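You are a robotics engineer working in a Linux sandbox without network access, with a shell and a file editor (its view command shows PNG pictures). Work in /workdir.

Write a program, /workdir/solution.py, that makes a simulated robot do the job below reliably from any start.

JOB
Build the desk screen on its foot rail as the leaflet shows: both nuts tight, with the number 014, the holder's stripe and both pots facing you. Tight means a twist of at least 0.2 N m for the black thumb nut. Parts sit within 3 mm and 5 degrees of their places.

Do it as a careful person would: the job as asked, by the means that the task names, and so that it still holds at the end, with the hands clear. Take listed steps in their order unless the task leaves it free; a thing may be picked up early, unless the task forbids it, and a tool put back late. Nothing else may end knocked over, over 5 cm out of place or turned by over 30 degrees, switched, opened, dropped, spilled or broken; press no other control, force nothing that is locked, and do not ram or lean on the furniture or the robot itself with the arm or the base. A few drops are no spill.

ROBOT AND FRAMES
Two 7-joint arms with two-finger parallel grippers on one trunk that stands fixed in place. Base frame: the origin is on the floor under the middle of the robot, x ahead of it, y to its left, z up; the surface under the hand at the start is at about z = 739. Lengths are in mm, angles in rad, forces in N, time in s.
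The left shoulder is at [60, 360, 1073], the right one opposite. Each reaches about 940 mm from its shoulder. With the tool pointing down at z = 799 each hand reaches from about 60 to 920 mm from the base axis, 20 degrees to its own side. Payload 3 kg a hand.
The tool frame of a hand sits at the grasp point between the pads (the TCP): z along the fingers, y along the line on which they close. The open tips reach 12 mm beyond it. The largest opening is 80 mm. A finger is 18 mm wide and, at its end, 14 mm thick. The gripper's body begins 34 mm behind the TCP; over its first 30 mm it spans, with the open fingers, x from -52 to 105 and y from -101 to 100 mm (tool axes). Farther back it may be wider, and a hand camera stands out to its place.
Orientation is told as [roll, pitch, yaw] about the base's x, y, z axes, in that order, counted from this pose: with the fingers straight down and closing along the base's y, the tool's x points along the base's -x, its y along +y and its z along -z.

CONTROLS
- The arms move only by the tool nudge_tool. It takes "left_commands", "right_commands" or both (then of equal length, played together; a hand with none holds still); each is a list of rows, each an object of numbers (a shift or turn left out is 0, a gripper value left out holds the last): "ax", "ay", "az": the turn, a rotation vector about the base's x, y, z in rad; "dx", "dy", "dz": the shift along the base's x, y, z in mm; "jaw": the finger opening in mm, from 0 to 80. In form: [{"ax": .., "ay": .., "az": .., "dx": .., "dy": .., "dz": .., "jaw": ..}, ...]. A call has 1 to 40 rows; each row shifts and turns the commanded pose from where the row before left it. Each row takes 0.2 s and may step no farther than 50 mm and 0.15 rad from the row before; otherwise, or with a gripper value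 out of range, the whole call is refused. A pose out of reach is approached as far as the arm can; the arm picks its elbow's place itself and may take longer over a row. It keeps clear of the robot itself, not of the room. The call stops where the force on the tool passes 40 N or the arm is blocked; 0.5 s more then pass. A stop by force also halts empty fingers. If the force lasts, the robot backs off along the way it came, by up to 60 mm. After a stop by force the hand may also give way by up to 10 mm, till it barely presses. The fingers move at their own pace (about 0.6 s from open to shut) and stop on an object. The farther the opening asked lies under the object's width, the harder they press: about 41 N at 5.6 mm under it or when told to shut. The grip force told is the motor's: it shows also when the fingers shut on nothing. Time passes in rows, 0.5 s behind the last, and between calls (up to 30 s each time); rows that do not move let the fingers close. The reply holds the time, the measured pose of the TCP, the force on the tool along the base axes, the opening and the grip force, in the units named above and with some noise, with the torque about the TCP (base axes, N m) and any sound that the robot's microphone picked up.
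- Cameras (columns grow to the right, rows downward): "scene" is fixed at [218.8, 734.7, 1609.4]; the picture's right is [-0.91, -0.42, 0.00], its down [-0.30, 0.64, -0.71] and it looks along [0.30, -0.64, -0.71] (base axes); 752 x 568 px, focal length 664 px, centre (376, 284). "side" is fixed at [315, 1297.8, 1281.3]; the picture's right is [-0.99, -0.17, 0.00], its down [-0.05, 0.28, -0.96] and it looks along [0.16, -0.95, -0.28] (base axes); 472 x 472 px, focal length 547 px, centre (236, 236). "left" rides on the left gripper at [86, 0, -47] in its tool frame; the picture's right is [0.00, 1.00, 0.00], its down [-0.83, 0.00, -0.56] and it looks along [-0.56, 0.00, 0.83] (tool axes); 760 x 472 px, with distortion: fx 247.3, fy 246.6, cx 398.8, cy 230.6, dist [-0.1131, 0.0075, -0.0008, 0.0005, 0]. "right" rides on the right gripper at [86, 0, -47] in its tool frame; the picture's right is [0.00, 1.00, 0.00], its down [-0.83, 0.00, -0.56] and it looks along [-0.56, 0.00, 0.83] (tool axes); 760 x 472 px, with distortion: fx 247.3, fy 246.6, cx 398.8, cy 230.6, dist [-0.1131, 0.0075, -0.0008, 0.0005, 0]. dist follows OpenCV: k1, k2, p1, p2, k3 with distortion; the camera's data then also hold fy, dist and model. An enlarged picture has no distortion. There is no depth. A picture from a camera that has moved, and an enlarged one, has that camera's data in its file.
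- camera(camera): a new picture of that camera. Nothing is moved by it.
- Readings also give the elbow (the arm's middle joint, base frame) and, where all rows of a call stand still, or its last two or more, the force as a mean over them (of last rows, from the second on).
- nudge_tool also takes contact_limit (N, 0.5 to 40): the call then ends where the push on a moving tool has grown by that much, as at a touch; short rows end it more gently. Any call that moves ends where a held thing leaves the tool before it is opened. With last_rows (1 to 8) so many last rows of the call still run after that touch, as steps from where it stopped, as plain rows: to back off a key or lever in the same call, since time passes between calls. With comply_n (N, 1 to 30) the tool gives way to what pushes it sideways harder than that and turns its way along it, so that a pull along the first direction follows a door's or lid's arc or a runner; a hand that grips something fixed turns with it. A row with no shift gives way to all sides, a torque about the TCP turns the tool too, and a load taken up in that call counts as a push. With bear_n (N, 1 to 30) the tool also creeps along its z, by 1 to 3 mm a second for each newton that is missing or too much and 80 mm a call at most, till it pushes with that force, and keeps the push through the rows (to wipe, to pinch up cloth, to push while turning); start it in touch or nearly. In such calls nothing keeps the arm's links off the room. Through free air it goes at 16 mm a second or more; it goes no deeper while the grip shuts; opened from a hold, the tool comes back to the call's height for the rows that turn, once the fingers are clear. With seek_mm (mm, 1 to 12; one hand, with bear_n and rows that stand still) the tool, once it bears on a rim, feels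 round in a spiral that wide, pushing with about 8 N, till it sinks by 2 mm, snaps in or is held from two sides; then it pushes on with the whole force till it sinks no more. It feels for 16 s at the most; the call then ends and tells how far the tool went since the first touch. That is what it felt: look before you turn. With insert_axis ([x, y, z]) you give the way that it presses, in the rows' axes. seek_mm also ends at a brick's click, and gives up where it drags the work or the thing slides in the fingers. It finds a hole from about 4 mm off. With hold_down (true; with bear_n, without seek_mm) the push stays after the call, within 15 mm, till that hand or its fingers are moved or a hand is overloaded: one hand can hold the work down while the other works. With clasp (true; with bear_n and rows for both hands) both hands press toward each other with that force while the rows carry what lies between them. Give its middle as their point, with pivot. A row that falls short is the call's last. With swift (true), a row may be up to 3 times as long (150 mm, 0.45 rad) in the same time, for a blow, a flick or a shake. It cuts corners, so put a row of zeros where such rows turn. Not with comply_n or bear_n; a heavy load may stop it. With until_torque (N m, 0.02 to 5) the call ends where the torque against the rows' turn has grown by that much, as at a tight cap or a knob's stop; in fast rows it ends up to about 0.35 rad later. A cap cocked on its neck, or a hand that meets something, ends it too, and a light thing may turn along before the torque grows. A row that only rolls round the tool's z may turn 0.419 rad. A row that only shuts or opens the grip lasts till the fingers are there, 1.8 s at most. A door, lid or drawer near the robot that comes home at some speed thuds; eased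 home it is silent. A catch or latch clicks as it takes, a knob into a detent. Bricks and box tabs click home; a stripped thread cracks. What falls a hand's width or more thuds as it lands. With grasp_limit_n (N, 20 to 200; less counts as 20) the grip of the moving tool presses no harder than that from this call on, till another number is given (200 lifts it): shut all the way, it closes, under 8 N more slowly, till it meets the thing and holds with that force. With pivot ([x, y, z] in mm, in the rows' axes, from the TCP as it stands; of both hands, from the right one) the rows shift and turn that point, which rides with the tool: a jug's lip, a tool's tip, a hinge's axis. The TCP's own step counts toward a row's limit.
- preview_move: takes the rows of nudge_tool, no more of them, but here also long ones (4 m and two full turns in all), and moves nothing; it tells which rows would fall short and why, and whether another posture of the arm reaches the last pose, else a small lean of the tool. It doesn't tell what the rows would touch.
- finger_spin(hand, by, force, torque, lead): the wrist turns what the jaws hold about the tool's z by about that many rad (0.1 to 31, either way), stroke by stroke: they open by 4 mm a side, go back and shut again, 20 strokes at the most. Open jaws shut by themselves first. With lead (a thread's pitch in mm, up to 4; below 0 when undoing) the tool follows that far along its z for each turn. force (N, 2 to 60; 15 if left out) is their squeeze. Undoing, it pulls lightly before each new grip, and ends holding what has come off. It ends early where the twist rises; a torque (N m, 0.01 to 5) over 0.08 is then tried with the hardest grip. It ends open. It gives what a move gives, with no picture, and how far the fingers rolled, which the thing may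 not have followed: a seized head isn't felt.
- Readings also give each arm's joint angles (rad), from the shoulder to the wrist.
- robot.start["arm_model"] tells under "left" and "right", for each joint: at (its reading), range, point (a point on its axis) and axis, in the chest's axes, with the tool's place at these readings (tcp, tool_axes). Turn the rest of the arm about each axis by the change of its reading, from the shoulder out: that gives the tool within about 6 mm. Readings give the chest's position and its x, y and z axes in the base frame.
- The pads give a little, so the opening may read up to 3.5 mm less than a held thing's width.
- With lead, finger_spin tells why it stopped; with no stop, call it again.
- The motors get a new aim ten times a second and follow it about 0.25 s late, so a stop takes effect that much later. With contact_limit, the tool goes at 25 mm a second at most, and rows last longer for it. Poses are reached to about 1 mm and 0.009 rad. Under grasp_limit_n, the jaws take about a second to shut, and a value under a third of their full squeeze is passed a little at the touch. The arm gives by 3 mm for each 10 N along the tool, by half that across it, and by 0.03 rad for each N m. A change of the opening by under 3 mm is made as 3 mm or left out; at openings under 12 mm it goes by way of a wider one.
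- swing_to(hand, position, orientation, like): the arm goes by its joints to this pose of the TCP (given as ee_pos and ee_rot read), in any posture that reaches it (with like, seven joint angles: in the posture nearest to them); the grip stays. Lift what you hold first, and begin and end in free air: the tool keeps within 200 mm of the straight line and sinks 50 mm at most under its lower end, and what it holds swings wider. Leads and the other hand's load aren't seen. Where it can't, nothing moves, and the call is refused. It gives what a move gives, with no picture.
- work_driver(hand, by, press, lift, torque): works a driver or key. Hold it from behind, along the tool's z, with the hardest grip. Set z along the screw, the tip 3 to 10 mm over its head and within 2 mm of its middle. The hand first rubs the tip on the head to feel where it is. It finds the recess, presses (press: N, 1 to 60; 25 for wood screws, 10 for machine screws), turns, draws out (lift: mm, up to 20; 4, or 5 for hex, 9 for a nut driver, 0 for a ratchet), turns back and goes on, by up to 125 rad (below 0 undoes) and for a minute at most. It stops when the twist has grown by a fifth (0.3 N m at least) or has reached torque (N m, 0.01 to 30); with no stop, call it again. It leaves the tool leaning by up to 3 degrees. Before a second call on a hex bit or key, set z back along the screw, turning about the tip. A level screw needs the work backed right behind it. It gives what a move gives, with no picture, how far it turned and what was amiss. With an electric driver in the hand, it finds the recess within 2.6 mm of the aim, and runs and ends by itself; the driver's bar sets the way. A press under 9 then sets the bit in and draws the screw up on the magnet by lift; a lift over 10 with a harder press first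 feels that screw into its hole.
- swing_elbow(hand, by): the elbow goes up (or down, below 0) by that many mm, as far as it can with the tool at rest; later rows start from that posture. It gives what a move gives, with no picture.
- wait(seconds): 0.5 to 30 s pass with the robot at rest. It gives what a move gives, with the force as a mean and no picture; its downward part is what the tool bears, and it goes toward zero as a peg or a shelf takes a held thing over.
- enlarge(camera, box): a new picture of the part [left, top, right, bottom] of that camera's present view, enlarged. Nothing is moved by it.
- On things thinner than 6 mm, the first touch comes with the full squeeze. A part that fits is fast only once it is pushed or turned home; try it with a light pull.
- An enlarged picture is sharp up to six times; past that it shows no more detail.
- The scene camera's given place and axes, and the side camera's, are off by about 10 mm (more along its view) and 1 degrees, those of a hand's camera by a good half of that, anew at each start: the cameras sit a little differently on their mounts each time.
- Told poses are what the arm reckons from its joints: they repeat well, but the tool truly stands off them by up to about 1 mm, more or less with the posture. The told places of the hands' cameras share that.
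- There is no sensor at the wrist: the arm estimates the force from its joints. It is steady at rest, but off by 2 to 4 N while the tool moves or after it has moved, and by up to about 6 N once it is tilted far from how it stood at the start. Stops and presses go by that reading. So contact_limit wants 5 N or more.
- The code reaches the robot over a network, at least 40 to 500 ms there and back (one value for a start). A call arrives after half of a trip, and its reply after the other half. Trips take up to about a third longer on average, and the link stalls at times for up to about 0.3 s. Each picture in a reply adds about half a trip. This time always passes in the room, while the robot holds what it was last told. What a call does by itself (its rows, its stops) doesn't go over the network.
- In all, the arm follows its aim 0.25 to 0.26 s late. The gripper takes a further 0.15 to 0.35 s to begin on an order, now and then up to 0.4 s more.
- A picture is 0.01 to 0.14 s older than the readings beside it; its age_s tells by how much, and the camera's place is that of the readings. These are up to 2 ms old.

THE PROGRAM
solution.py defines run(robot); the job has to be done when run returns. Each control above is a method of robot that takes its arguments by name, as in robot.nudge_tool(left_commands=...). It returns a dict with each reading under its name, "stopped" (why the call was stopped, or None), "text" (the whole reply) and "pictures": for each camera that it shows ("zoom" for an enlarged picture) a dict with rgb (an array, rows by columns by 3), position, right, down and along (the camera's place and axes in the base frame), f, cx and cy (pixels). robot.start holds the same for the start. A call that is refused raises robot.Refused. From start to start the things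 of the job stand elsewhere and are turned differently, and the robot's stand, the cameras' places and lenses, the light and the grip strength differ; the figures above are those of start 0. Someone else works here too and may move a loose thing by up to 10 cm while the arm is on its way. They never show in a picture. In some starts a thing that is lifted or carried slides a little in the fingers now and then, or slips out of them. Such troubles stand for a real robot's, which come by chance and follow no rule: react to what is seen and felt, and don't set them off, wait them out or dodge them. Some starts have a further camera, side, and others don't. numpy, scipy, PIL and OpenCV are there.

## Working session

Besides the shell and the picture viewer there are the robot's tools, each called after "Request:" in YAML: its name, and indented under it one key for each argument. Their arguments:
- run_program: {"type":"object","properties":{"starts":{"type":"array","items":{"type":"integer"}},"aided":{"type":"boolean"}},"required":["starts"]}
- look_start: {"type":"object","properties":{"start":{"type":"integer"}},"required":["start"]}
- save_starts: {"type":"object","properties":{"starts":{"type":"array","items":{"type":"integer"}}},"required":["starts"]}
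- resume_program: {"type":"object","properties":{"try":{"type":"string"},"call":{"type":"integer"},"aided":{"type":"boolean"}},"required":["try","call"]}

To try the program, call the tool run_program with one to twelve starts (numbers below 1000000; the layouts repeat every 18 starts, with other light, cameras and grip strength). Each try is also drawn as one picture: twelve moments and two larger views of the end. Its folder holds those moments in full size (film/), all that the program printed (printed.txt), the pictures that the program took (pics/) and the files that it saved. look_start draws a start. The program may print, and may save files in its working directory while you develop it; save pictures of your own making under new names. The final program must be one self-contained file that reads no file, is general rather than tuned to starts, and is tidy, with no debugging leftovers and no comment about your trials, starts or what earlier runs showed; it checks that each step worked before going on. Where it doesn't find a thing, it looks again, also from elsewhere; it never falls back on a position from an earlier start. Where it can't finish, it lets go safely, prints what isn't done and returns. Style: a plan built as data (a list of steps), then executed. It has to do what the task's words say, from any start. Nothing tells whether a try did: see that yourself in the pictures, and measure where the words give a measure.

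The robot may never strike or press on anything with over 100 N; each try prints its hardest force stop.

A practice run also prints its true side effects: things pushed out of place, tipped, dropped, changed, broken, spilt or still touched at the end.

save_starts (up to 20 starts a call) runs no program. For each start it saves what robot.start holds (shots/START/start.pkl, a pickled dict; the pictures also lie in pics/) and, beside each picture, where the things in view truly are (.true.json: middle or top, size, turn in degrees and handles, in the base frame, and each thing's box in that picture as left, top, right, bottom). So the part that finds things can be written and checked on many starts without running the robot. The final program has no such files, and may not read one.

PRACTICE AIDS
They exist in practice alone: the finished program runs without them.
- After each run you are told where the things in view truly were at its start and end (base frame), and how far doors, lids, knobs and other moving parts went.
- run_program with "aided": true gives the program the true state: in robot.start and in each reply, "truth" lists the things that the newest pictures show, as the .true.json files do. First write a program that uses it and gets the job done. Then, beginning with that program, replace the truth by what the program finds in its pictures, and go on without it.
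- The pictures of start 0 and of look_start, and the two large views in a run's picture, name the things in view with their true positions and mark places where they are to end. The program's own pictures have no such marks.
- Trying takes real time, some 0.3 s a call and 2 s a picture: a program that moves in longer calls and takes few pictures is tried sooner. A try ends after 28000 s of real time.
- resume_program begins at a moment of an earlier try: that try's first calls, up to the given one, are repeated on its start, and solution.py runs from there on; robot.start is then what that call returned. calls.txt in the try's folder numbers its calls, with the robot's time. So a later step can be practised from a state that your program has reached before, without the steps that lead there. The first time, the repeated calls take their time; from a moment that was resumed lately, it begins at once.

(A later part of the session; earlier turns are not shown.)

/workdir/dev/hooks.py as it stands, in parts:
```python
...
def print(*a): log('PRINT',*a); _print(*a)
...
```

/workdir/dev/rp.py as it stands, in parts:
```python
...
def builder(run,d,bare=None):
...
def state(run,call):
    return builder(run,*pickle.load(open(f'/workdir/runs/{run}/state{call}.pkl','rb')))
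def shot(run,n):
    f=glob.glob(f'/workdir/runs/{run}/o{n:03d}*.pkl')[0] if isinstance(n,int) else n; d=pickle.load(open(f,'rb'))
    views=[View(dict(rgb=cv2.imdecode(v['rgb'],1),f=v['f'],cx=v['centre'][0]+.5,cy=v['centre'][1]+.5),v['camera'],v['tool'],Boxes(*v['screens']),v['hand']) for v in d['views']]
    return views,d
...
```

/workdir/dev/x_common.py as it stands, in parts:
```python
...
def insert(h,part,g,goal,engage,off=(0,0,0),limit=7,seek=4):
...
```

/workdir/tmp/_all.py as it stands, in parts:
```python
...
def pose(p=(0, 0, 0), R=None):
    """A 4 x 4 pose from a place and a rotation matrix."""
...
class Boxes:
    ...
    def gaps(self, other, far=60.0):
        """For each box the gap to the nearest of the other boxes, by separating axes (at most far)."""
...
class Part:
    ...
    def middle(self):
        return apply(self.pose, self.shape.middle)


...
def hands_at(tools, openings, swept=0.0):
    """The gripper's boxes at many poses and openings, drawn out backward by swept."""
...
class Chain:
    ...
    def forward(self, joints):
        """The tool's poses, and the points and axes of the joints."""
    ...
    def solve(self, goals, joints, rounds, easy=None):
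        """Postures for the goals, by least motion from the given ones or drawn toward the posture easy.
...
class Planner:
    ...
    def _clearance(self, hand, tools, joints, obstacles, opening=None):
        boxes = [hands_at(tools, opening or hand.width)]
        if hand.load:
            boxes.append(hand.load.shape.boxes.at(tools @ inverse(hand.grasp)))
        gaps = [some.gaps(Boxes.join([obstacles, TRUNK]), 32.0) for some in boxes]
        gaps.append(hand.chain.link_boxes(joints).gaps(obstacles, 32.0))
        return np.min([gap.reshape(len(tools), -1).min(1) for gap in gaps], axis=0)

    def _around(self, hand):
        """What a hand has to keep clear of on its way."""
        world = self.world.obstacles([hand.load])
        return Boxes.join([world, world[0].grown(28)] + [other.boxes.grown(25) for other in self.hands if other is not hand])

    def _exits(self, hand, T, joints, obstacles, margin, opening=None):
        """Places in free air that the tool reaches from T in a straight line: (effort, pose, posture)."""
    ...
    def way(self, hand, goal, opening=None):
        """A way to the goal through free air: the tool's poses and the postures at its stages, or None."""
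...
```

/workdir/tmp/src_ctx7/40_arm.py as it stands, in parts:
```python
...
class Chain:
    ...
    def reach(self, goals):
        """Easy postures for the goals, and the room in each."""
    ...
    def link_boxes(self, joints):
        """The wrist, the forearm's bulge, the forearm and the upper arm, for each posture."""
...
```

```bash
cd /workdir; cat dev/rp.py; cat dev/dbgway.py; ls runs/029_start36; sed -n 1205,1211p runs/029_start40/calls.txt | cut -c1-260
```

```text
"""replay helpers for saved runs"""
from lib import *
class _R:
    class Refused(Exception): pass
def builder(run,d,bare=None):
    r=_R(); r.start=pickle.load(open(f'/workdir/runs/{run}/first.pkl','rb')); b=Builder(r); w=b.world
    w.size,w.table,w.greys,w.leaflets=d['size'],d['table'],d['greys'],Boxes(*d['leaf'])
    if bare is not None: w.bare=np.unpackbits(bare)[:CELLS.prod()].reshape(CELLS)>0
    sh={}
    w.parts=[Part(k,sh.setdefault(k,None) or sh.__setitem__(k,shape_of(k,w.size)) or sh[k],T,m,f) for k,T,m,f in d['parts']]; w.foot=w.parts[0] if w.parts else None
    for h,(mount,T,load,grip,grasp,jaw,q,width) in zip(b.hands,d['hands']):
        h.pose=h.aim=T; h.mount,h.calibrated,h.grip,h.grasp,h.jaw,h.joints,h.width=mount,True,grip,grasp,jaw,q,width; h.load=None if load is None else w.parts[load]
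    return b
def state(run,call):
    return builder(run,*pickle.load(open(f'/workdir/runs/{run}/state{call}.pkl','rb')))
def shot(run,n):
    f=glob.glob(f'/workdir/runs/{run}/o{n:03d}*.pkl')[0] if isinstance(n,int) else n; d=pickle.load(open(f,'rb'))
    views=[View(dict(rgb=cv2.imdecode(v['rgb'],1),f=v['f'],cx=v['centre'][0]+.5,cy=v['centre'][1]+.5),v['camera'],v['tool'],Boxes(*v['screens']),v['hand']) for v in d['views']]
    return views,d
def crop(v,items,at,r=22,n=400,gain=None):
    c,d=v.project(np.array([at])); k=n/2/(r*v.f/d[0]); M=np.array([[k,0,n/2-k*c[0,0]],[0,k,n/2-k*c[0,1]]])
    im=cv2.warpAffine(v.rgb[...,::-1],M,(n,n),flags=cv2.INTER_CUBIC).astype(float); im=np.clip(255*(im/np.percentile(im,97))**0.6,0,255).astype(np.uint8).copy()
    for j,(sh,T) in enumerate(items):
        p,_,seen=sh.outline(apply(inverse(T),v.eye),sh.edges); px,_=v.project(apply(T,p[seen]))
        for u,w in px@M[:,:2].T+M[:,2]:
            if abs(u)<2000 and abs(w)<2000: cv2.circle(im,(int(u*16),int(w*16)),14,[(255,255,0),(0,255,0)][j%2],-1,cv2.LINE_AA,4)
    return im[::-1,::-1].copy()
from fake import *
import fake
old=Planner.way
def way(p,hand,goal,opening=None):
    r=old(p,hand,goal,opening)
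    if r is None:
        ob=p._around(hand); (q,),(room,)=hand.chain.reach(goal[None]); o=[h for h in p.hands if h is not hand][0]
        print('NOWAY',hand.name,hand.load and hand.load.kind,'from',hand.aim[:3,3].round(),hand.joints,'to',goal[:3,3].round(),q,'room %.2f'%room,'other',o.pose[:3,3].round(),[len(p._exits(hand,hand.aim,hand.joints,ob,m)) for m in (30,18,8)],[len(p._exits(hand,goal,q,ob,m,opening)) for m in (30,18,8)],p._clearance(hand,np.array([hand.aim,goal]),np.array([hand.joints,q]),ob))
    return r
Planner.way=way
for n in map(int,sys.argv[1:]) if __name__=='__main__' else ():
    try: go(n)
    except SystemExit: pass
calls.txt
film
film.png
final.pkl
first.pkl
log.txt
o000_survey.jpg
o000_survey.pkl
o001_studypost.jpg
o001_studypost.pkl
o002_prepost.jpg
o002_prepost.pkl
o003_sightpost.jpg
o003_sightpost.pkl
pics
printed.txt
solution.py
state27.pkl
state56.pkl
1205 2560.1 s nudge_tool
1206 2561.8 s nudge_tool
1207 2564.9 s nudge_tool
1208 2566.4 s nudge_tool
1209 2569.7 s swing_to
1210 2571.6 s nudge_tool
1211 2573.5 s swing_to
```

```bash
cd /workdir; cat dev/src/37_find.py
```

```text
class Finder:
    """Searches a survey for the poses of known shapes."""

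    def __init__(self, survey):
        self.survey, self.random = survey, np.random.default_rng(0)

    def _seeds_by_colour(self, kind, shape):
        seeds, rests = [], RESTS.get(kind, FACES)
        turns = np.array([resting(shape, up, yaw, (0, 0), self.survey.table)
                          for up in (Z, Z, *rests) for yaw in np.arange(0, 2 * np.pi, 0.13)])
        for points in self.survey.clumps(int(shape.faces[0, 6])):
            count = int(min(len(points), 1500) ** 0.5 * (4 if kind == "nut" else 15 if kind in STANDS else 40))
            poses = turns[self.random.integers(len(turns), size=count)]
            places = self.random.choice(points, count)
            places[:count // 3] += 0.8 * (points.mean(0) - places[:count // 3])
            poses[:, :2, 3] += places[:, :2]
            poses[::3, 2, 3] += self.random.uniform(0, 0 if kind in STANDS else 10, len(poses[::3]))
            poses[1::3, 2, 3] += shape.levels[-1] * (poses[1::3, 2, 2] > 0.8)
            seeds += list(poses)
        return seeds

    def _seeds_by_lines(self, kind, shape):
        seeds, half = [], shape.boxes.half[0]
        axes = np.roll(np.eye(3), -half.argmax() - 1, 0)
        for ends in np.concatenate(self.survey.lines[kind != "post":2]):
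            way = unit(ends[1] - ends[0])
            upright = abs(way[2]) > 0.99
            ways = [Z] if upright else [k * unit(way * (1, 1, abs(way[2]) > 0.04)) for k in SIDES]
            for way, roll in itertools.product(ways, np.arange(4) * np.pi / 2 if not upright else np.arange(0, np.pi, 0.26)):
                R = frame(way, X if upright else Z) @ turn(roll * Z) @ axes
                if (RESTS[kind] @ R[2]).max() > 0.95:
                    seeds += [pose(ends[np.argmax(signs[2] * ends @ way)] - R @ (shape.middle + signs @ axes * half), R)
                              for signs in itertools.product(SIDES, repeat=3)]
        seeds = np.reshape(seeds, (-1, 4, 4))
        height = transformed(seeds, shape.boxes[:1].corners()[0])[..., 2].min(1) - self.survey.table
        lowered = seeds.copy()
        lowered[:, 2, 3] -= height
        return [*lowered[np.abs(height) < 8], *seeds[(height > 4) & (height < 40)]]

    def _seeds_near(self, shape, T):
        """Poses that share some edges with the given one: slid along or across it, or turned on the spot."""
        half = shape.boxes.half[0]
        slides = [share * min(2 * half[k], 70) * T[:3, k] for k in range(3) if abs(T[2, k]) < 0.5
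                  for share in np.linspace(-1, 1, 41)]
        spun = [twisted(T, apply(T, shape.middle), yaw * Z) for yaw in np.arange(4) * np.pi / 2]
        spun += [on_table(shape, S, self.survey.table, 40) for S in spun]
        return [shifted(S, slide) for S in spun if S is not None for slide in slides]

    def _seeds_by_silhouette(self, shape, middle, fans, climbers=40):
        """A few poses round the point, tilted in any way, in which the shape's body covers the most of its colour."""
        half = shape.boxes.half[0]
        places, turns = np.tile(middle, (climbers, 1)), Rotation.random(climbers, self.random).as_matrix()
        for step in np.geomspace(10, 1, 24):
            noise = self.random.normal(size=(8 * climbers, 6)) * step * (self.random.random((8 * climbers, 6)) < 0.5)
            noise[::8] = 0
            places = np.repeat(places, 8, 0) + noise[:, :3]
            turns = np.repeat(turns, 8, 0) @ Rotation.from_rotvec(1.5 * noise[:, 3:] / np.sqrt(half @ half - half ** 2)).as_matrix()
            bodies, scores = Boxes(places, turns, np.tile(half, (len(places), 1))), 0
            for eye, ends, gains in fans:
                enter, leave = bodies.crossing(eye, ends)
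                scores += (gains @ (enter < np.minimum(leave, 1))).reshape(-1, 8)
            kept = 8 * np.arange(climbers) + scores.argmax(1)
            places, turns = places[kept], turns[kept]
        return [pose(places[k], turns[k]) @ pose(-shape.middle) for k in np.argsort(-scores.max(1))[:5]]

    def _climb(self, shape, seeds, keep=6, stretch=0.0):
        """The likeliest few poses, each at the top of its own rise in likeness."""
        poses = np.reshape(seeds, (-1, 4, 4))
        if not len(poses):
            return []
        scores = np.concatenate([self.survey.likeness(shape, some) for some in np.array_split(poses, len(poses) // 500 + 1)])
        reach = np.linalg.norm(shape.boxes.half[0])
        for count, step in ((48, 5.0), (24, 3.5), (16, 2.5), (10, 1.5), (keep, 1.0)):
            parents = []
            for T in poses[np.argsort(-scores)[:12 * count]]:
                if len(parents) < count and all(np.abs(T - other)[:3, :3].max() > 0.4 or
                                                np.abs(T - other)[:3, 3].max() > 1.5 * step for other in parents):
                    parents.append(T)
            poses = np.repeat(parents, 24, 0)
            noise = self.random.normal(size=(len(poses), 7)) * step * (self.random.random((len(poses), 7)) < 0.6)
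            noise[::24] = 0
            noise[np.repeat([abs(lowest(shape, T) - self.survey.table) < 0.01 and not stretch for T in parents], 24), 2:5] = 0
            middles = transformed(poses, shape.middle[None])[:, 0] + noise[:, :3] * (1, 1, 0.3)
            radius = np.linalg.norm(poses[:, :2, :3] * shape.boxes.half[0], axis=(1, 2))
            turns = Rotation.from_rotvec(np.c_[noise[:, 3:5] * 0.15 / reach, noise[:, 5] / radius]).as_matrix()
            poses[:, :3, :3] = turns @ poses[:, :3, :3] * (1 + stretch * noise[:, 6] / reach)[:, None, None]
            poses[:, :3, 3] = middles - poses[:, :3, :3] @ shape.middle
            scores = self.survey.likeness(shape, poses).reshape(-1, 24)
            poses, scores = poses[24 * np.arange(len(scores)) + scores.argmax(1)], scores.max(1)
        return poses[scores >= 0.8 * scores.max()]

    def judge(self, shape, T, others, reach=4.0):
        """The pose fitted to the survey. Its support also counts the colours and how usual it is to lie like that."""
        views, table, fits = self.survey.views, self.survey.table, []
        if on_table(shape, T, table, 0.1) is None:
            leeway = leeway_about(T, Z, 6, 2, 0.2, max(0.03, 2.5 / shape.boxes.half.max()))
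            fits.append(fit_pose(shape, T, views, reach, leeway, others).scaled(0.88))
            T = fits[0].pose
        T = levelled(shape, T, 7 if shape.boxes.half.max() > 80 else 3.2)
        for level in [] if T is None else shape.levels[:1 + (T[2, 2] > 0.8)]:
            S = on_table(shape, T, table + level, 5 + shape.levels[-1])
            if S is not None:
                fits.append(fit_pose(shape, S, views, reach, leeway_about(S, Z, 6, 0.001, 0.2, 1e-6), others))
        return max((self._credited(shape, fit, others) for fit in fits), key=lambda fit: fit.merit)

    def _credited(self, shape, fit, others):
        usual = (1 if fit.pose[2, 2] > 0.8 else 0.8) * (lowest(shape, fit.pose) > self.survey.table - 4)
        return fit.scaled(usual * self.survey.colour_match(shape, fit.pose, others))

    def find(self, part, known, earlier):
        """The best fit for the part beside the known ones. The earlier poses are tried too."""
        kind, shape = part.kind, part.shape
        taken = Boxes.join(part.opaque for part in known if part.kind not in STANDS or kind in STANDS)
        seeds = self._seeds_by_lines(kind, shape) if kind in LONG else self._seeds_by_colour(kind, shape)
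        seeds += [shifted(twin.pose, k * gap * twin.pose[:3, 1]) for twin in known if twin.kind == kind == "panel"
                  for gap in range(30, 100, 3) for k in SIDES]
        best, tried = Fit(None), []
        for _ in range(2):
            for T in [*earlier, *self._climb(shape, seeds)]:
                if all(max(np.array(apart(T, other)) / (2.5, 0.08)) > 1 for other in tried):
                    tried.append(T)
                    fit = self.judge(shape, T, taken)
                    if fit.merit > best.merit and (kind in STANDS or shape.opaque[:1].at(fit.pose).gaps(taken).min() > -4):
                        best = fit
            seeds = self._seeds_near(shape, best.pose) if best.merit else []
        return best

    @staticmethod
    def _turned(part, first):
        """The first pose and those quarter turns of the part that look much like it."""
        shape, seeds = part.shape, []
        half, rests = shape.boxes.half[0], np.array(RESTS.get(part.kind, FACES))
        for R in sorted(Rotation.create_group("O").as_matrix(), key=lambda R: -np.trace(R)):
            T = first @ pose(shape.middle, R) @ pose(-shape.middle)
            usual = np.abs(np.abs(R) @ half - half).max() < 9 and (rests @ T[2, :3]).max() > 0.7
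            if not seeds or usual and all(apart(like, seed)[1] > 0.1 for like in like_poses(part.kind, T) for seed in seeds):
                seeds.append(T)
        return seeds

    def _weigh(self, shape, fit, others, fans):
        """The fit, also judged by each view alone, which may be a little off, and by the silhouettes."""
        fits = [fit_pose(shape, fit.pose, [view], 3.5, (2, 2, 2, 0.01, 0.01, 0.01), others) for view in self.survey.views]
        alone = Fit(fit.pose, np.mean([f.support for f in fits]), fit.samples, sum(f.evidence for f in fits))
        alone = self._credited(shape, alone, others)
        alone.evidence += fit.evidence
        for eye, ends, gains in fans:
            covered = shape.opaque[0].at(fit.pose).hide(eye, ends)
            alone.evidence *= ((gains[covered] > 0).sum() + 5) / (np.abs(gains[covered]).sum() + 5)
        return alone

    def study(self, part, first, others):
        """The best fit among the poses of the part that could have been mistaken for the first."""
        def turned(T):
            return [self.judge(shape, S, others, 5.0) for S in self._turned(part, T)]

        def ranked(fits):
            return sorted(fits, key=lambda fit: -fit.evidence)

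        shape, half, middle = part.shape, part.shape.boxes.half[0], apply(first, part.shape.middle)
        if shape.faces[0, 6] == BLUE:  # a blue face that mirrors wood looks black
            self.survey.open = [labels != BLACK for labels in self.survey.labels]
        fans = [] if part.kind in LONG else self.survey.fans(middle, np.linalg.norm(half) + 15, shape.faces[0, 6], others)
        pool = turned(first)
        for axis, most in enumerate(np.minimum(half / 4 + 8, 50)):
            T = ranked(pool)[0].pose
            pool += [self.judge(shape, shifted(T, k * slide * T[:3, axis]), others) for slide in np.arange(7, most, 7) for k in SIDES]
        pool += turned(ranked(pool)[0].pose)
        if fans and ranked(pool)[0].merit < 0.55:
            pool += [fit for T in self._seeds_by_silhouette(shape, middle, fans) for fit in turned(T)]
        usual, *rivals = (self._weigh(shape, fit, others, fans) for fit in pool[:1] + ranked(pool[1:])[:12])
        best = max(usual, *rivals, key=lambda fit: fit.evidence * (1.06 if fit is usual and fans else 1))
        if part.kind == "nut" and abs(best.pose[2, 2]) < 0.95:
            best.pose = pose(best.pose[:3, 3], frame(best.pose[:3, 2], Z))
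        return best

    def find_foot_rail(self):
        """The foot rail's pose, the kit's size and the merit, from the pairs of black clumps that could be its spigots."""
        tops = [points[points[:, 2] > points[:, 2].max() - 20].mean(0) for points in self.survey.clumps(BLACK)
                if len(points) < 4000]
        seeds = []
        for a, b in itertools.permutations(tops, 2):
            size = np.linalg.norm((b - a)[:2]) / (2 * SPIGOT_X)
            if 0.86 < size < 1.14 and b[1] < a[1]:
                R = size * frame(Z, np.cross(Z, b - a))
                seeds += [pose((*(a + b)[:2] / 2, self.survey.table + rise), R) for rise in range(-18, 19, 3)]
        best = None, 1.0, 0.0
        for T in self._climb(shape_of("foot rail", 1.0), seeds, keep=3, stretch=1.0):
            size = np.linalg.norm(T[:3, 0])
            shape, T = shape_of("foot rail", size), pose(T[:3, 3], frame(Z, T[:3, 1]))
            fit = fit_pose(shape, T, self.survey.views, 4.0, (6, 6, 6, 1e-4, 1e-4, 0.1))
            best = max(best, (fit.pose, size, fit.support * self.survey.colour_match(shape, fit.pose, Boxes())),
                       key=lambda item: item[2])
        return best

    def find_leaflets(self):
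        """Boxes round the sloping boards that many lines lie in."""
        lines, boards = self.survey.lines[2], []
        for _ in range(2):
            best = np.zeros(len(lines), bool), None
            for a, b in lines:
                slope = unit(b - a) * np.sign(b[2] - a[2])
                if slope[0] > 0.25:
                    board = pose(a - slope * (a[2] - self.survey.table) / slope[2], frame(slope, -Z))
                    local = apply(inverse(board), lines)
                    square = np.abs(unit(local[:, 1] - local[:, 0]))[:, 2] > 0.998
                    inside = (np.abs(local[..., 1]) < 5).all(1) & (np.abs(local[..., 0]) < 460).all(1) & square
                    best = max(best, (inside, board), key=lambda item: item[0].sum())
            inside, board = best
            if inside.sum() >= 5 and np.ptp(lines[inside] @ board[:3, 0]) > 150:
                across = apply(inverse(board), lines[inside])[..., 0]
                spare = max(0, 450 - np.ptp(across)) * np.array([board[1, 3] > 0, board[1, 3] <= 0]) + 10
                boards.append(Boxes.spanning([(across.min() - spare[0], -2, 0), (across.max() + spare[1], 30, 335)]).at(board))
                lines = lines[~boards[-1].grown(60).contain(lines.mean(1))[:, 0]]
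        return Boxes.join(boards)
```

```bash
cd /workdir/dev; cat > ../tmp/t.py <<'E'
import sys; sys.path.insert(0,'/workdir/dev')
from rp import *
b=state('029_start36',56); p=b.planner; hand=b.hands[0]; goal=hand.parking
ob=p._around(hand); (q,),(room,)=hand.chain.reach(goal[None]); o=b.hands[1]
print(hand.aim[:3,3].round(),hand.aim[:3,2].round(2),hand.joints,'to',q,room,'other',o.pose[:3,3].round(),o.joints)
print(hand.chain.limits.T)
print([len(p._exits(hand,hand.aim,hand.joints,ob,m)) for m in (30,18,8)],[len(p._exits(hand,goal,q,ob,m,80)) for m in (30,18,8)],p._clearance(hand,np.array([hand.aim,goal]),np.array([hand.joints,q]),ob))
g=hands_at(goal[None],80).gaps(ob,32.); print(g)
g=hand.chain.link_boxes(q[None]).gaps(ob,32.); print(g)
for pp in b.world.known: print(pp.kind, pp.middle.round(), round(pp.merit,2))
print(b.world.leaflets.middle,b.world.leaflets.half)
E
python3 ../tmp/t.py; sed -n 1,94p src/40_arm.py
```

```text
[434. 100. 872.] [ 0.56 -0.   -0.83] [-1.14 -0.67  1.68  2.63 -1.27 -0.29  2.07] to [-0.84 -0.49  0.    2.28  0.    1.35 -0.24] 0.7525862850933698 other [ 611.   96. 1055.] [ 0.58  0.38  0.07  1.69  0.32  0.79 -0.89]
[[-2.86 -1.73 -2.86  0.1  -2.86 -0.58 -3.65]
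 [ 2.86  1.73  2.86  3.04  2.86  3.12  2.08]]
[0, 0, 0] [21, 21, 22] [ 2.75 32.  ]
[32. 32. 32. 32. 32. 32. 32. 32. 32. 32.]
[32. 32. 32. 32.]
foot rail [ 565. -115.  747.] 0.0
top rail [393. -65. 746.] 0.5
pocket rail [453. -56. 755.] 0.54
nut [ 455. -263.  749.] 0.62
nut [ 605. -591.  749.] 0.57
cup [ 427. -417.  779.] 0.57
caddy [ 713. -236.  760.] 0.49
panel [606. 303. 798.] 0.63
panel [606. 229. 798.] 0.62
post [ 644. -410.  856.] 0.52
post [611.  97. 941.] 0.51
holder [ 480. -143.  752.] 0.42
tile 4 [365. 138. 771.] 0.43
tile 0 [348.  71. 771.] 0.36
tile 1 [333.  10. 771.] 0.33
post board [ 533. -476.  745.] 0.41
tile stand [348.  71. 747.] 0.54
[[927.18 225.79 876.76]] [[235.   16.  167.5]]
# ---------------------------------------------------------------- the arms

def finger_lines(opening):
    """The edges of both fingers that the hand's camera sees."""
    lines = np.array([((8.27, 8.2, 10.03), (8.17, 0, 9.98)), ((8.57, 9.3, 8.63), (8.67, 9.3, -5.62)),
                      ((8.92, 7.9, -5.97), (-8.68, 8.1, -5.73)), ((-8.68, 8.1, -5.73), (-8.78, 0, -5.43)),
                      ((-8.78, 0, -5.43), (-9.05, 0, 0.57)), ((8.77, 14.1, 8.78), (8.92, 14.15, -5.62)),
                      ((9.22, 15, -5.67), (9.57, 24.6, -20.72)), ((8.92, 7.9, -5.97), (9.58, 17.4, -21.72)),
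                      ((9.18, 15.9, -22.42), (9.18, 12.5, -22.47)), ((10.38, 11.7, -22.51), (10.2, 11.35, -28.16)),
                      ((9.97, 25.25, -21.12), (10.01, 25.35, -30.22))]) + opening / 2 * Y
    return Wire(np.concatenate([lines, lines * (1, -1, 1)]))


class Chain:
    """An arm's kinematics, for many postures at once."""

    EASY = np.array([0, -0.1, 0, 2.0, 0, 1.2, -0.8])

    def __init__(self, model, chest, tool):
        self.rest, self.limits = np.array(model["at"]), np.array(model["range"])
        self.points, self.axes, self.tool = np.array(model["point"]) + chest, unit(model["axis"]), tool
        self.skew = np.cross(np.eye(3), self.axes[:, None])
        self.shoulder = self.points[0]

    def forward(self, joints):
        """The tool's poses, and the points and axes of the joints."""
        count = len(joints)
        R, p = np.tile(np.eye(3), (count, 1, 1)), np.zeros((count, 3))
        change = (joints - self.rest)[..., None, None]
        turns = np.eye(3) + np.sin(change) * self.skew + (1 - np.cos(change)) * (self.skew @ self.skew)
        points, axes = np.zeros((2, count, 7, 3))
        for k in range(7):
            points[:, k], axes[:, k] = R @ self.points[k] + p, R @ self.axes[k]
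            R = R @ turns[:, k]
            p = points[:, k] - R @ self.points[k]
        tools = np.tile(np.eye(4), (count, 1, 1))
        tools[:, :3, :3], tools[:, :3, 3] = R, p
        return tools @ self.tool, points, axes

    def solve(self, goals, joints, rounds, easy=None):
        """Postures for the goals, by least motion from the given ones or drawn toward the posture easy.

        Also tells how much room each has (rad) to the joints' limits and to a straight arm; below 0 it fails.
        """
        for remaining in range(rounds, -1, -1):
            tools, points, axes = self.forward(joints)
            error = np.c_[(goals[:, :3, 3] - tools[:, :3, 3]) / 300,
                          rotvec(goals[:, :3, :3] @ tools[:, :3, :3].transpose(0, 2, 1))]
            if remaining:
                J = np.concatenate([np.cross(axes, tools[:, None, :3, 3] - points) / 300, axes], 2).transpose(0, 2, 1)
                pull = np.zeros_like(joints)
                if easy is not None and remaining > 4:
                    tight = joints - np.clip(joints, self.limits[:, 0] + 0.6, self.limits[:, 1] - 0.6)
                    pull = 0.25 * (easy - joints) * (1, 0.3, 1, 0, 0.5, 0, 0) - 0.8 * tight
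                rest = error[..., None] - J @ pull[..., None]
                step = pull + (J.transpose(0, 2, 1) @ np.linalg.solve(J @ J.transpose(0, 2, 1) + 2e-3 * np.eye(6), rest))[..., 0]
                step /= np.maximum(1, np.abs(step).max(1, keepdims=True) / 0.5)
                joints = np.clip(joints + step, *self.limits.T)
        room = np.minimum(joints - self.limits[:, 0], self.limits[:, 1] - joints).min(1)
        room = np.minimum(room, joints[:, 3] - 0.55)
        return joints, np.where(np.linalg.norm(error, axis=1) < 0.012, room, -1.0)

    def reach(self, goals):
        """Easy postures for the goals, and the room in each."""
        wrists = goals[:, :3, 3] - 207 * goals[:, :3, 2] - self.shoulder
        joints, room = np.tile(self.EASY, (len(goals), 1)), np.full(len(goals), -1.0)
        joints[:, 0] = self.axes[0, 2] * np.arctan2(wrists[:, 1], wrists[:, 0])
        near = np.linalg.norm(wrists, axis=1) < 815
        if near.any():
            joints[near], room[near] = self.solve(goals[near], joints[near], 20, joints[near])
        return joints, room

    def link_boxes(self, joints):
        """The wrist, the forearm's bulge, the forearm and the upper arm, for each posture."""
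        tools, points, axes = self.forward(joints)
        flange, wrist, elbow = tools[:, :3, 3] - 207 * tools[:, :3, 2], points[:, 5], points[:, 3]
        inward = axes[:, 4] * np.sign((axes[:, 4] * (elbow - wrist)).sum(1, keepdims=True))
        bulge = wrist + 38 * axes[:, 5]
        first, last = np.stack([flange, bulge, wrist, elbow], 1), np.stack([wrist, bulge + 150 * inward, elbow, points[:, 1]], 1)
        along = unit(last - first)
        side = unit(np.cross(along, np.stack([tools[:, :3, 2], axes[:, 5], axes[:, 3], axes[:, 3]], 1)))
        half = np.zeros(along.shape) + [(50, 65, 70), (55, 48, 95), (55, 75, 75), (65, 75, 75)]
        half[..., 0] += np.linalg.norm(last - first, axis=-1) / 2
        return Boxes((first + last) / 2, np.stack([along, side, np.cross(along, side)], -1), half)


def steps_along(start, path, stride, swing):
    """Poses from start through the path's corners, at most stride (mm) and swing (rad) apart."""
    poses = []
    for a, b in zip([start, *path], path):
        distance, angle = apart(a, b)
        count = max(1, int(np.ceil(max(distance / stride, angle / swing))))
        poses += [between(a, b, (k + 1) / count) for k in range(count)]
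    return poses
```

```bash
cd /workdir; grep -h "swing\|REFUSED" runs/029_start36/log.txt | head; echo; cat runs/02[89]*/log.txt | grep -c "swing .* err"; cat runs/02[89]*/calls.txt | grep -c swing_to;  cat runs/02[89]*/log.txt | grep "swing .* err" | awk '{print $NF}' | sort -n | tail -40 | tr '\n' ' '; echo; cat runs/02[89]*/log.txt | grep REFUSED | cut -c1-220 | sed 's/^\[[^]]*\]//' | sed 's/[0-9]\+/N/g' | sort | uniq -c; grep -h "c120[0-9]\|c121[01]" runs/029_start40/log.txt | cut -c1-250
```

```text
[ 126 c62]    swing right dt 1.7 err 0.19

371
6593
0.23 0.23 0.23 0.24 0.24 0.24 0.25 0.25 0.25 0.25 0.25 0.25 0.25 0.25 0.26 0.26 0.26 0.26 0.26 0.26 0.26 0.26 0.26 0.27 0.27 0.27 0.29 0.29 0.29 0.30 0.31 0.31 0.33 0.39 0.40 0.42 0.43 0.48 0.95 2.05 
      3  REFUSED swing_to it found no way there; nothing moved
[2556 c1202]    stop nudge_tool right stopped in row 6 (right hand): the force on the tool changed by as much as was asked; the  F [-1.1  1.  -1.2] M [  40. -300.  110.] w 64.0 
[2559 c1204]   picked w 35.3 F [-1.1  1.1 -1.2] o089
[2559 c1204] PRINT tile 4: the fingers have missed the tile 4
[2570 c1209]    swing right dt 3.3 err 2.05
[2570 c1209]    stop swing_to right stopped (right hand): the force on the tool passed its limit at 48 N (the readings are fro F [-12.7   5.5  -0.1] M [-490. -920. -250.] w 80.0 heard: thud
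[2570 c1209] PRINT tile 4: the right arm stopped: stopped (right hand): the force on the tool passed its limit at 48 N (the readings are from after the stop); the commanded pose is now the measured one
```

```bash
cd /workdir/dev; ls ../runs/029_start40 | grep "state\|o089\|o090"; cat > ../tmp/t.py <<'E'
import sys; sys.path.insert(0,'/workdir/dev')
from rp import *
views,d=shot('029_start40',89)
print(d.keys())
b=builder('029_start40',d['after'] if 'after' in d else d['world']); p=b.planner; hand=b.hands[1]
print(hand.aim[:3,3].round(),hand.aim[:3,:3].round(2),hand.joints)
T=hand.aim@pose(-45*Z); q,room=hand.chain.solve(T[None],hand.joints[None],10); hand.aim=hand.pose=T; hand.joints=q[0]; hand.width=60
st,po=p.way(hand,hand.parking,80)
print(st[:,:3,3].round(),po)
for a,c in zip(po,po[1:]):
    Q=np.linspace(a,c,9); tl=hand.chain.forward(Q)[0]; print(np.c_[tl[:,:3,3].round(),p._clearance(hand,tl,Q,p._around(hand),80)])
print(b.world.foot.pose)
E
python3 ../tmp/t.py
```

```text
o089_pretile4.jpg
o089_pretile4.pkl
o090_survey.jpg
o090_survey.pkl
state1028.pkl
state1068.pkl
state1126.pkl
state1183.pkl
state1238.pkl
state127.pkl
state1295.pkl
state183.pkl
state214.pkl
state27.pkl
state270.pkl
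state320.pkl
state374.pkl
state426.pkl
state486.pkl
state548.pkl
state605.pkl
state657.pkl
state71.pkl
state761.pkl
state865.pkl
state876.pkl
state953.pkl
state964.pkl
state99.pkl
dict_keys(['views', 'world', 'after'])
[490. -55. 761.] [[-0.83 -0.44  0.35]
 [-0.41  0.9   0.17]
 [-0.39  0.   -0.92]] [ 0.75  0.59 -0.07  2.44  0.2  -0.28  0.04]
[[ 395. -123.  983.]
 [ 490. -394. 1069.]
 [ 330. -660. 1180.]] [[ 0.4  -0.41  0.27  2.89  0.1   0.26  0.12]
 [-0.21 -0.45  0.13  2.59  0.05  0.8  -0.06]
 [-0.84 -0.49  0.    2.28  0.    1.35 -0.24]]
[[ 395. -123.  983.   32.]
 [ 418. -149.  992.   32.]
 [ 439. -179. 1001.   32.]
 [ 456. -210. 1012.   32.]
 [ 471. -245. 1022.   32.]
 [ 482. -280. 1033.   32.]
 [ 489. -318. 1045.   32.]
 [ 492. -356. 1057.   32.]
 [ 490. -394. 1069.   32.]]
[[ 490. -394. 1069.   32.]
 [ 485. -434. 1082.   32.]
 [ 475. -472. 1096.   32.]
 [ 460. -510. 1109.   32.]
 [ 441. -545. 1123.   32.]
 [ 419. -579. 1137.   32.]
 [ 392. -609. 1151.   32.]
 [ 363. -636. 1166.   32.]
 [ 330. -660. 1180.   32.]]
[[ -0.12   0.99   0.   590.86]
 [ -0.99  -0.12   0.   -76.3 ]
 [  0.    -0.     1.   746.33]
 [  0.     0.     0.     1.  ]]
```

```bash
cd /workdir; for s in 42 43 44 45; do echo == $s; grep -h "TESTDROP\|PRINT\|DRAG\|CARRY.* to \[" runs/029_start$s/log.txt | sed 's/  */ /g' | cut -c1-150 | head -16; done
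```

```text
== 42
[ 241 c135] CARRY pocket rail: pocket rail from [488. -3. 759.] right w11.4 tilt 0>0 at [ 0. 0. 21.] cost 7.6 to [ 735. -381.] up [0. 0. 1.]
[ 304 c168] CARRY caddy: caddy from [ 595. -138. 763.] left w53.1 tilt 6>6 at [ 0. -9. 30.] cost 12.6 to [654. 496.] up [0. 0. 1.]
[ 655 c369] CARRY cup: cup from [724. -87. 781.] right w53.1 tilt 11>11 at [ 0. -1. 65.] cost 11.4 to [ 679. -331.] up [0. 0. 1.]
[1595 c705] TESTDROP tile 0 [302. 115. 922.]
[1601 c708] PRINT tile 0: the tile 0 has slipped out of the fingers
[1666 c746] CARRY tile 0: tile 0 from [291. 86. 758.] left w49.3 tilt 8>23 at [-1. 13. 25.] cost 32.9 to [525. 488.] up [0. 1. 0.]
[1722 c774] CARRY tile 0: tile 0 from [515. 510. 748.] left w33.8 tilt 23>68 at [ 0. 13. 39.] cost 21.9 to [444. 284.] up [0. 0. 1.]
[1805 c818] CARRY tile 0: tile 0 from [442. 285. 771.] left w6.0 tilt 68>23 at [ 3. 0. 10.] cost 29.9 to [389. -60.] up [1. 0. 0.]
[1888 c863] CARRY tile 0: tile 0 from [380. -82. 762.] right w6.0 tilt 22>68 at [ 3. 0. 39.] cost 16.8 to [ 361. -173.] up [0. 0. 1.]
[2597 c1275] PRINT The desk screen is built.
== 43
[ 145 c90] CARRY cup: cup from [674. -46. 774.] right w59.3 tilt 11>11 at [ 0. 1. 72.] cost 9.4 to [ 564. -335.] up [0. 0. 1.]
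[ 198 c117] CARRY caddy: caddy from [805. -93. 754.] right w59.3 tilt 51>51 at [ 0. -12. 32.] cost 13.9 to [ 799. -466.] up [0. 0. 1.]
[ 319 c195] CARRY pocket rail: pocket rail from [478. 55. 751.] right w12.7 tilt 0>0 at [ 0. 0. 23.] cost 8.3 to [722. 55.] up [0. 0. 1.]
[1433 c650] TESTDROP tile 0 [330. 102. 924.]
[1438 c653] PRINT tile 0: the tile 0 has slipped out of the fingers
[1494 c691] CARRY tile 0: tile 0 from [377. 124. 737.] left w37.7 tilt 1>0 at [ 0. -10. 42.] cost 24.7 to [389. 532.] up [ 0. -1. 0.]
[1746 c850] TESTDROP tile 4 [379. 224. 920.]
[1751 c853] PRINT tile 4: the tile 4 has slipped out of the fingers
[1880 c945] CARRY tile 4: tile 4 from [ 583. 41. 1039.] left w55.0 tilt 37>45 at [ 2. 13. 28.] cost 23.9 to [372. -55.] up [1. 0. 0.]
[1906 c959] PRINT tile 4: the fingers have missed the tile 4
[2032 c1053] CARRY tile 4: tile 4 from [ 566. 45. 1027.] right w55.0 tilt 41>45 at [ 2. -13. 28.] cost 24.6 to [384. -49.] up [1. 0. 0.]
[2046 c1061] PRINT tile 4: the fingers have missed the tile 4
[2590 c1451] CARRY tile 4: tile 4 from [ 587. -12. 1034.] right w6.0 tilt 1>0 at [ 3. 0. 28.] cost 16.2 to [359. -68.] up [1. 0. 0.]
[2730 c1544] DRAG tile 4 [ 588. -23. 1007.]
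[2767 c1566] PRINT tile 4: the tile 4 isn't where it was
[4129 c2549] PRINT Not done: tile 4, caddy, cup
== 44
[ 260 c145] CARRY pocket rail: pocket rail from [767. -16. 764.] left w11.8 tilt 0>0 at [-35. 0. 22.] cost 9.8 to [ 518. -235.] up [0. 0. 1.]
[ 325 c183] CARRY holder: holder from [651. 130. 767.] right w23.5 tilt 3>0 at [22. 0. 15.] cost 10.9 to [ 454. -223.] up [0. 0. 1.]
[1096 c508] PRINT right nut: the nut isn't under the hand
[1564 c672] TESTDROP tile 0 [420. 215. 913.]
[1568 c675] PRINT tile 0: the tile 0 has slipped out of the fingers
[1705 c755] PRINT tile 0: the tile 0 isn't where it was
[1840 c834] PRINT tile 0: the tile 0 isn't where it was
[1980 c912] PRINT tile 0: the tile 0 isn't where it was
[2111 c990] PRINT tile 0: the tile 0 isn't where it was
[2242 c1068] PRINT tile 0: the tile 0 isn't where it was
[2377 c1147] PRINT tile 0: the tile 0 isn't where it was
[2518 c1225] PRINT tile 0: the tile 0 isn't where it was
[2654 c1303] PRINT tile 0: the tile 0 isn't where it was
[2668 c1307] PRINT Not done: tile 0, tile 1, tile 4, caddy, cup
== 45
[ 321 c201] CARRY pocket rail: pocket rail from [574. 1. 761.] right w11.9 tilt 0>0 at [-148. 0. 22.] cost 10.5 to [ 536. -235.] up [0. 0. 1.]
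[ 454 c284] CARRY cup: cup from [725. 116. 785.] left w55.3 tilt 0>0 at [ 0. -0. 67.] cost 10.1 to [ 534. -193.] up [0. 0. 1.]
[1564 c827] TESTDROP tile 4 [408. 310. 952.]
[1569 c830] PRINT tile 4: the tile 4 has slipped out of the fingers
[1623 c868] CARRY tile 4: tile 4 from [347. 420. 750.] left w39.1 tilt 22>23 at [ 0. -13. 27.] cost 32.1 to [400. -62.] up [ 0. -1. 0.]
[1669 c897] CARRY tile 4: tile 4 from [427. -57. 750.] left w39.1 tilt 23>68 at [ 0. -13. 41.] cost 20.4 to [408. -69.] up [0. 0. 1.]
[1746 c946] CARRY tile 4: tile 4 from [432. -64. 750.] right w39.1 tilt 23>68 at [ 0. -13. 41.] cost 19.9 to [492. -42.] up [0. 0. 1.]
[1902 c1053] PRINT caddy: the caddy isn't where it was
[1954 c1089] DRAG caddy [ 950. -322. 765.]
[1990 c1106] CARRY caddy: caddy from [ 860. -325. 766.] right w55.3 tilt 12>11 at [ 0. 1. 31.] cost 10.4 to [ 611. -365.] up [0. 0. 1.]
[2016 c1115] TESTDROP caddy [ 793. -370. 947.]
[2022 c1118] PRINT caddy: the caddy has slipped out of the fingers
[2024 c1120] PRINT caddy: the right arm stopped: fell short
[2075 c1157] CARRY caddy: caddy from [ 911. -619. 765.] right w51.4 tilt 45>45 at [ 2. 4. 30.] cost 15.9 to [ 514. -395.] up [0. 0. 1.]
[2238 c1256] PRINT cup: the right arm stopped: stopped (right hand): the held thing left the tool; the commanded pose is now the measured one
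[2242 c1258] PRINT cup: the cup has slipped out of the fingers
```

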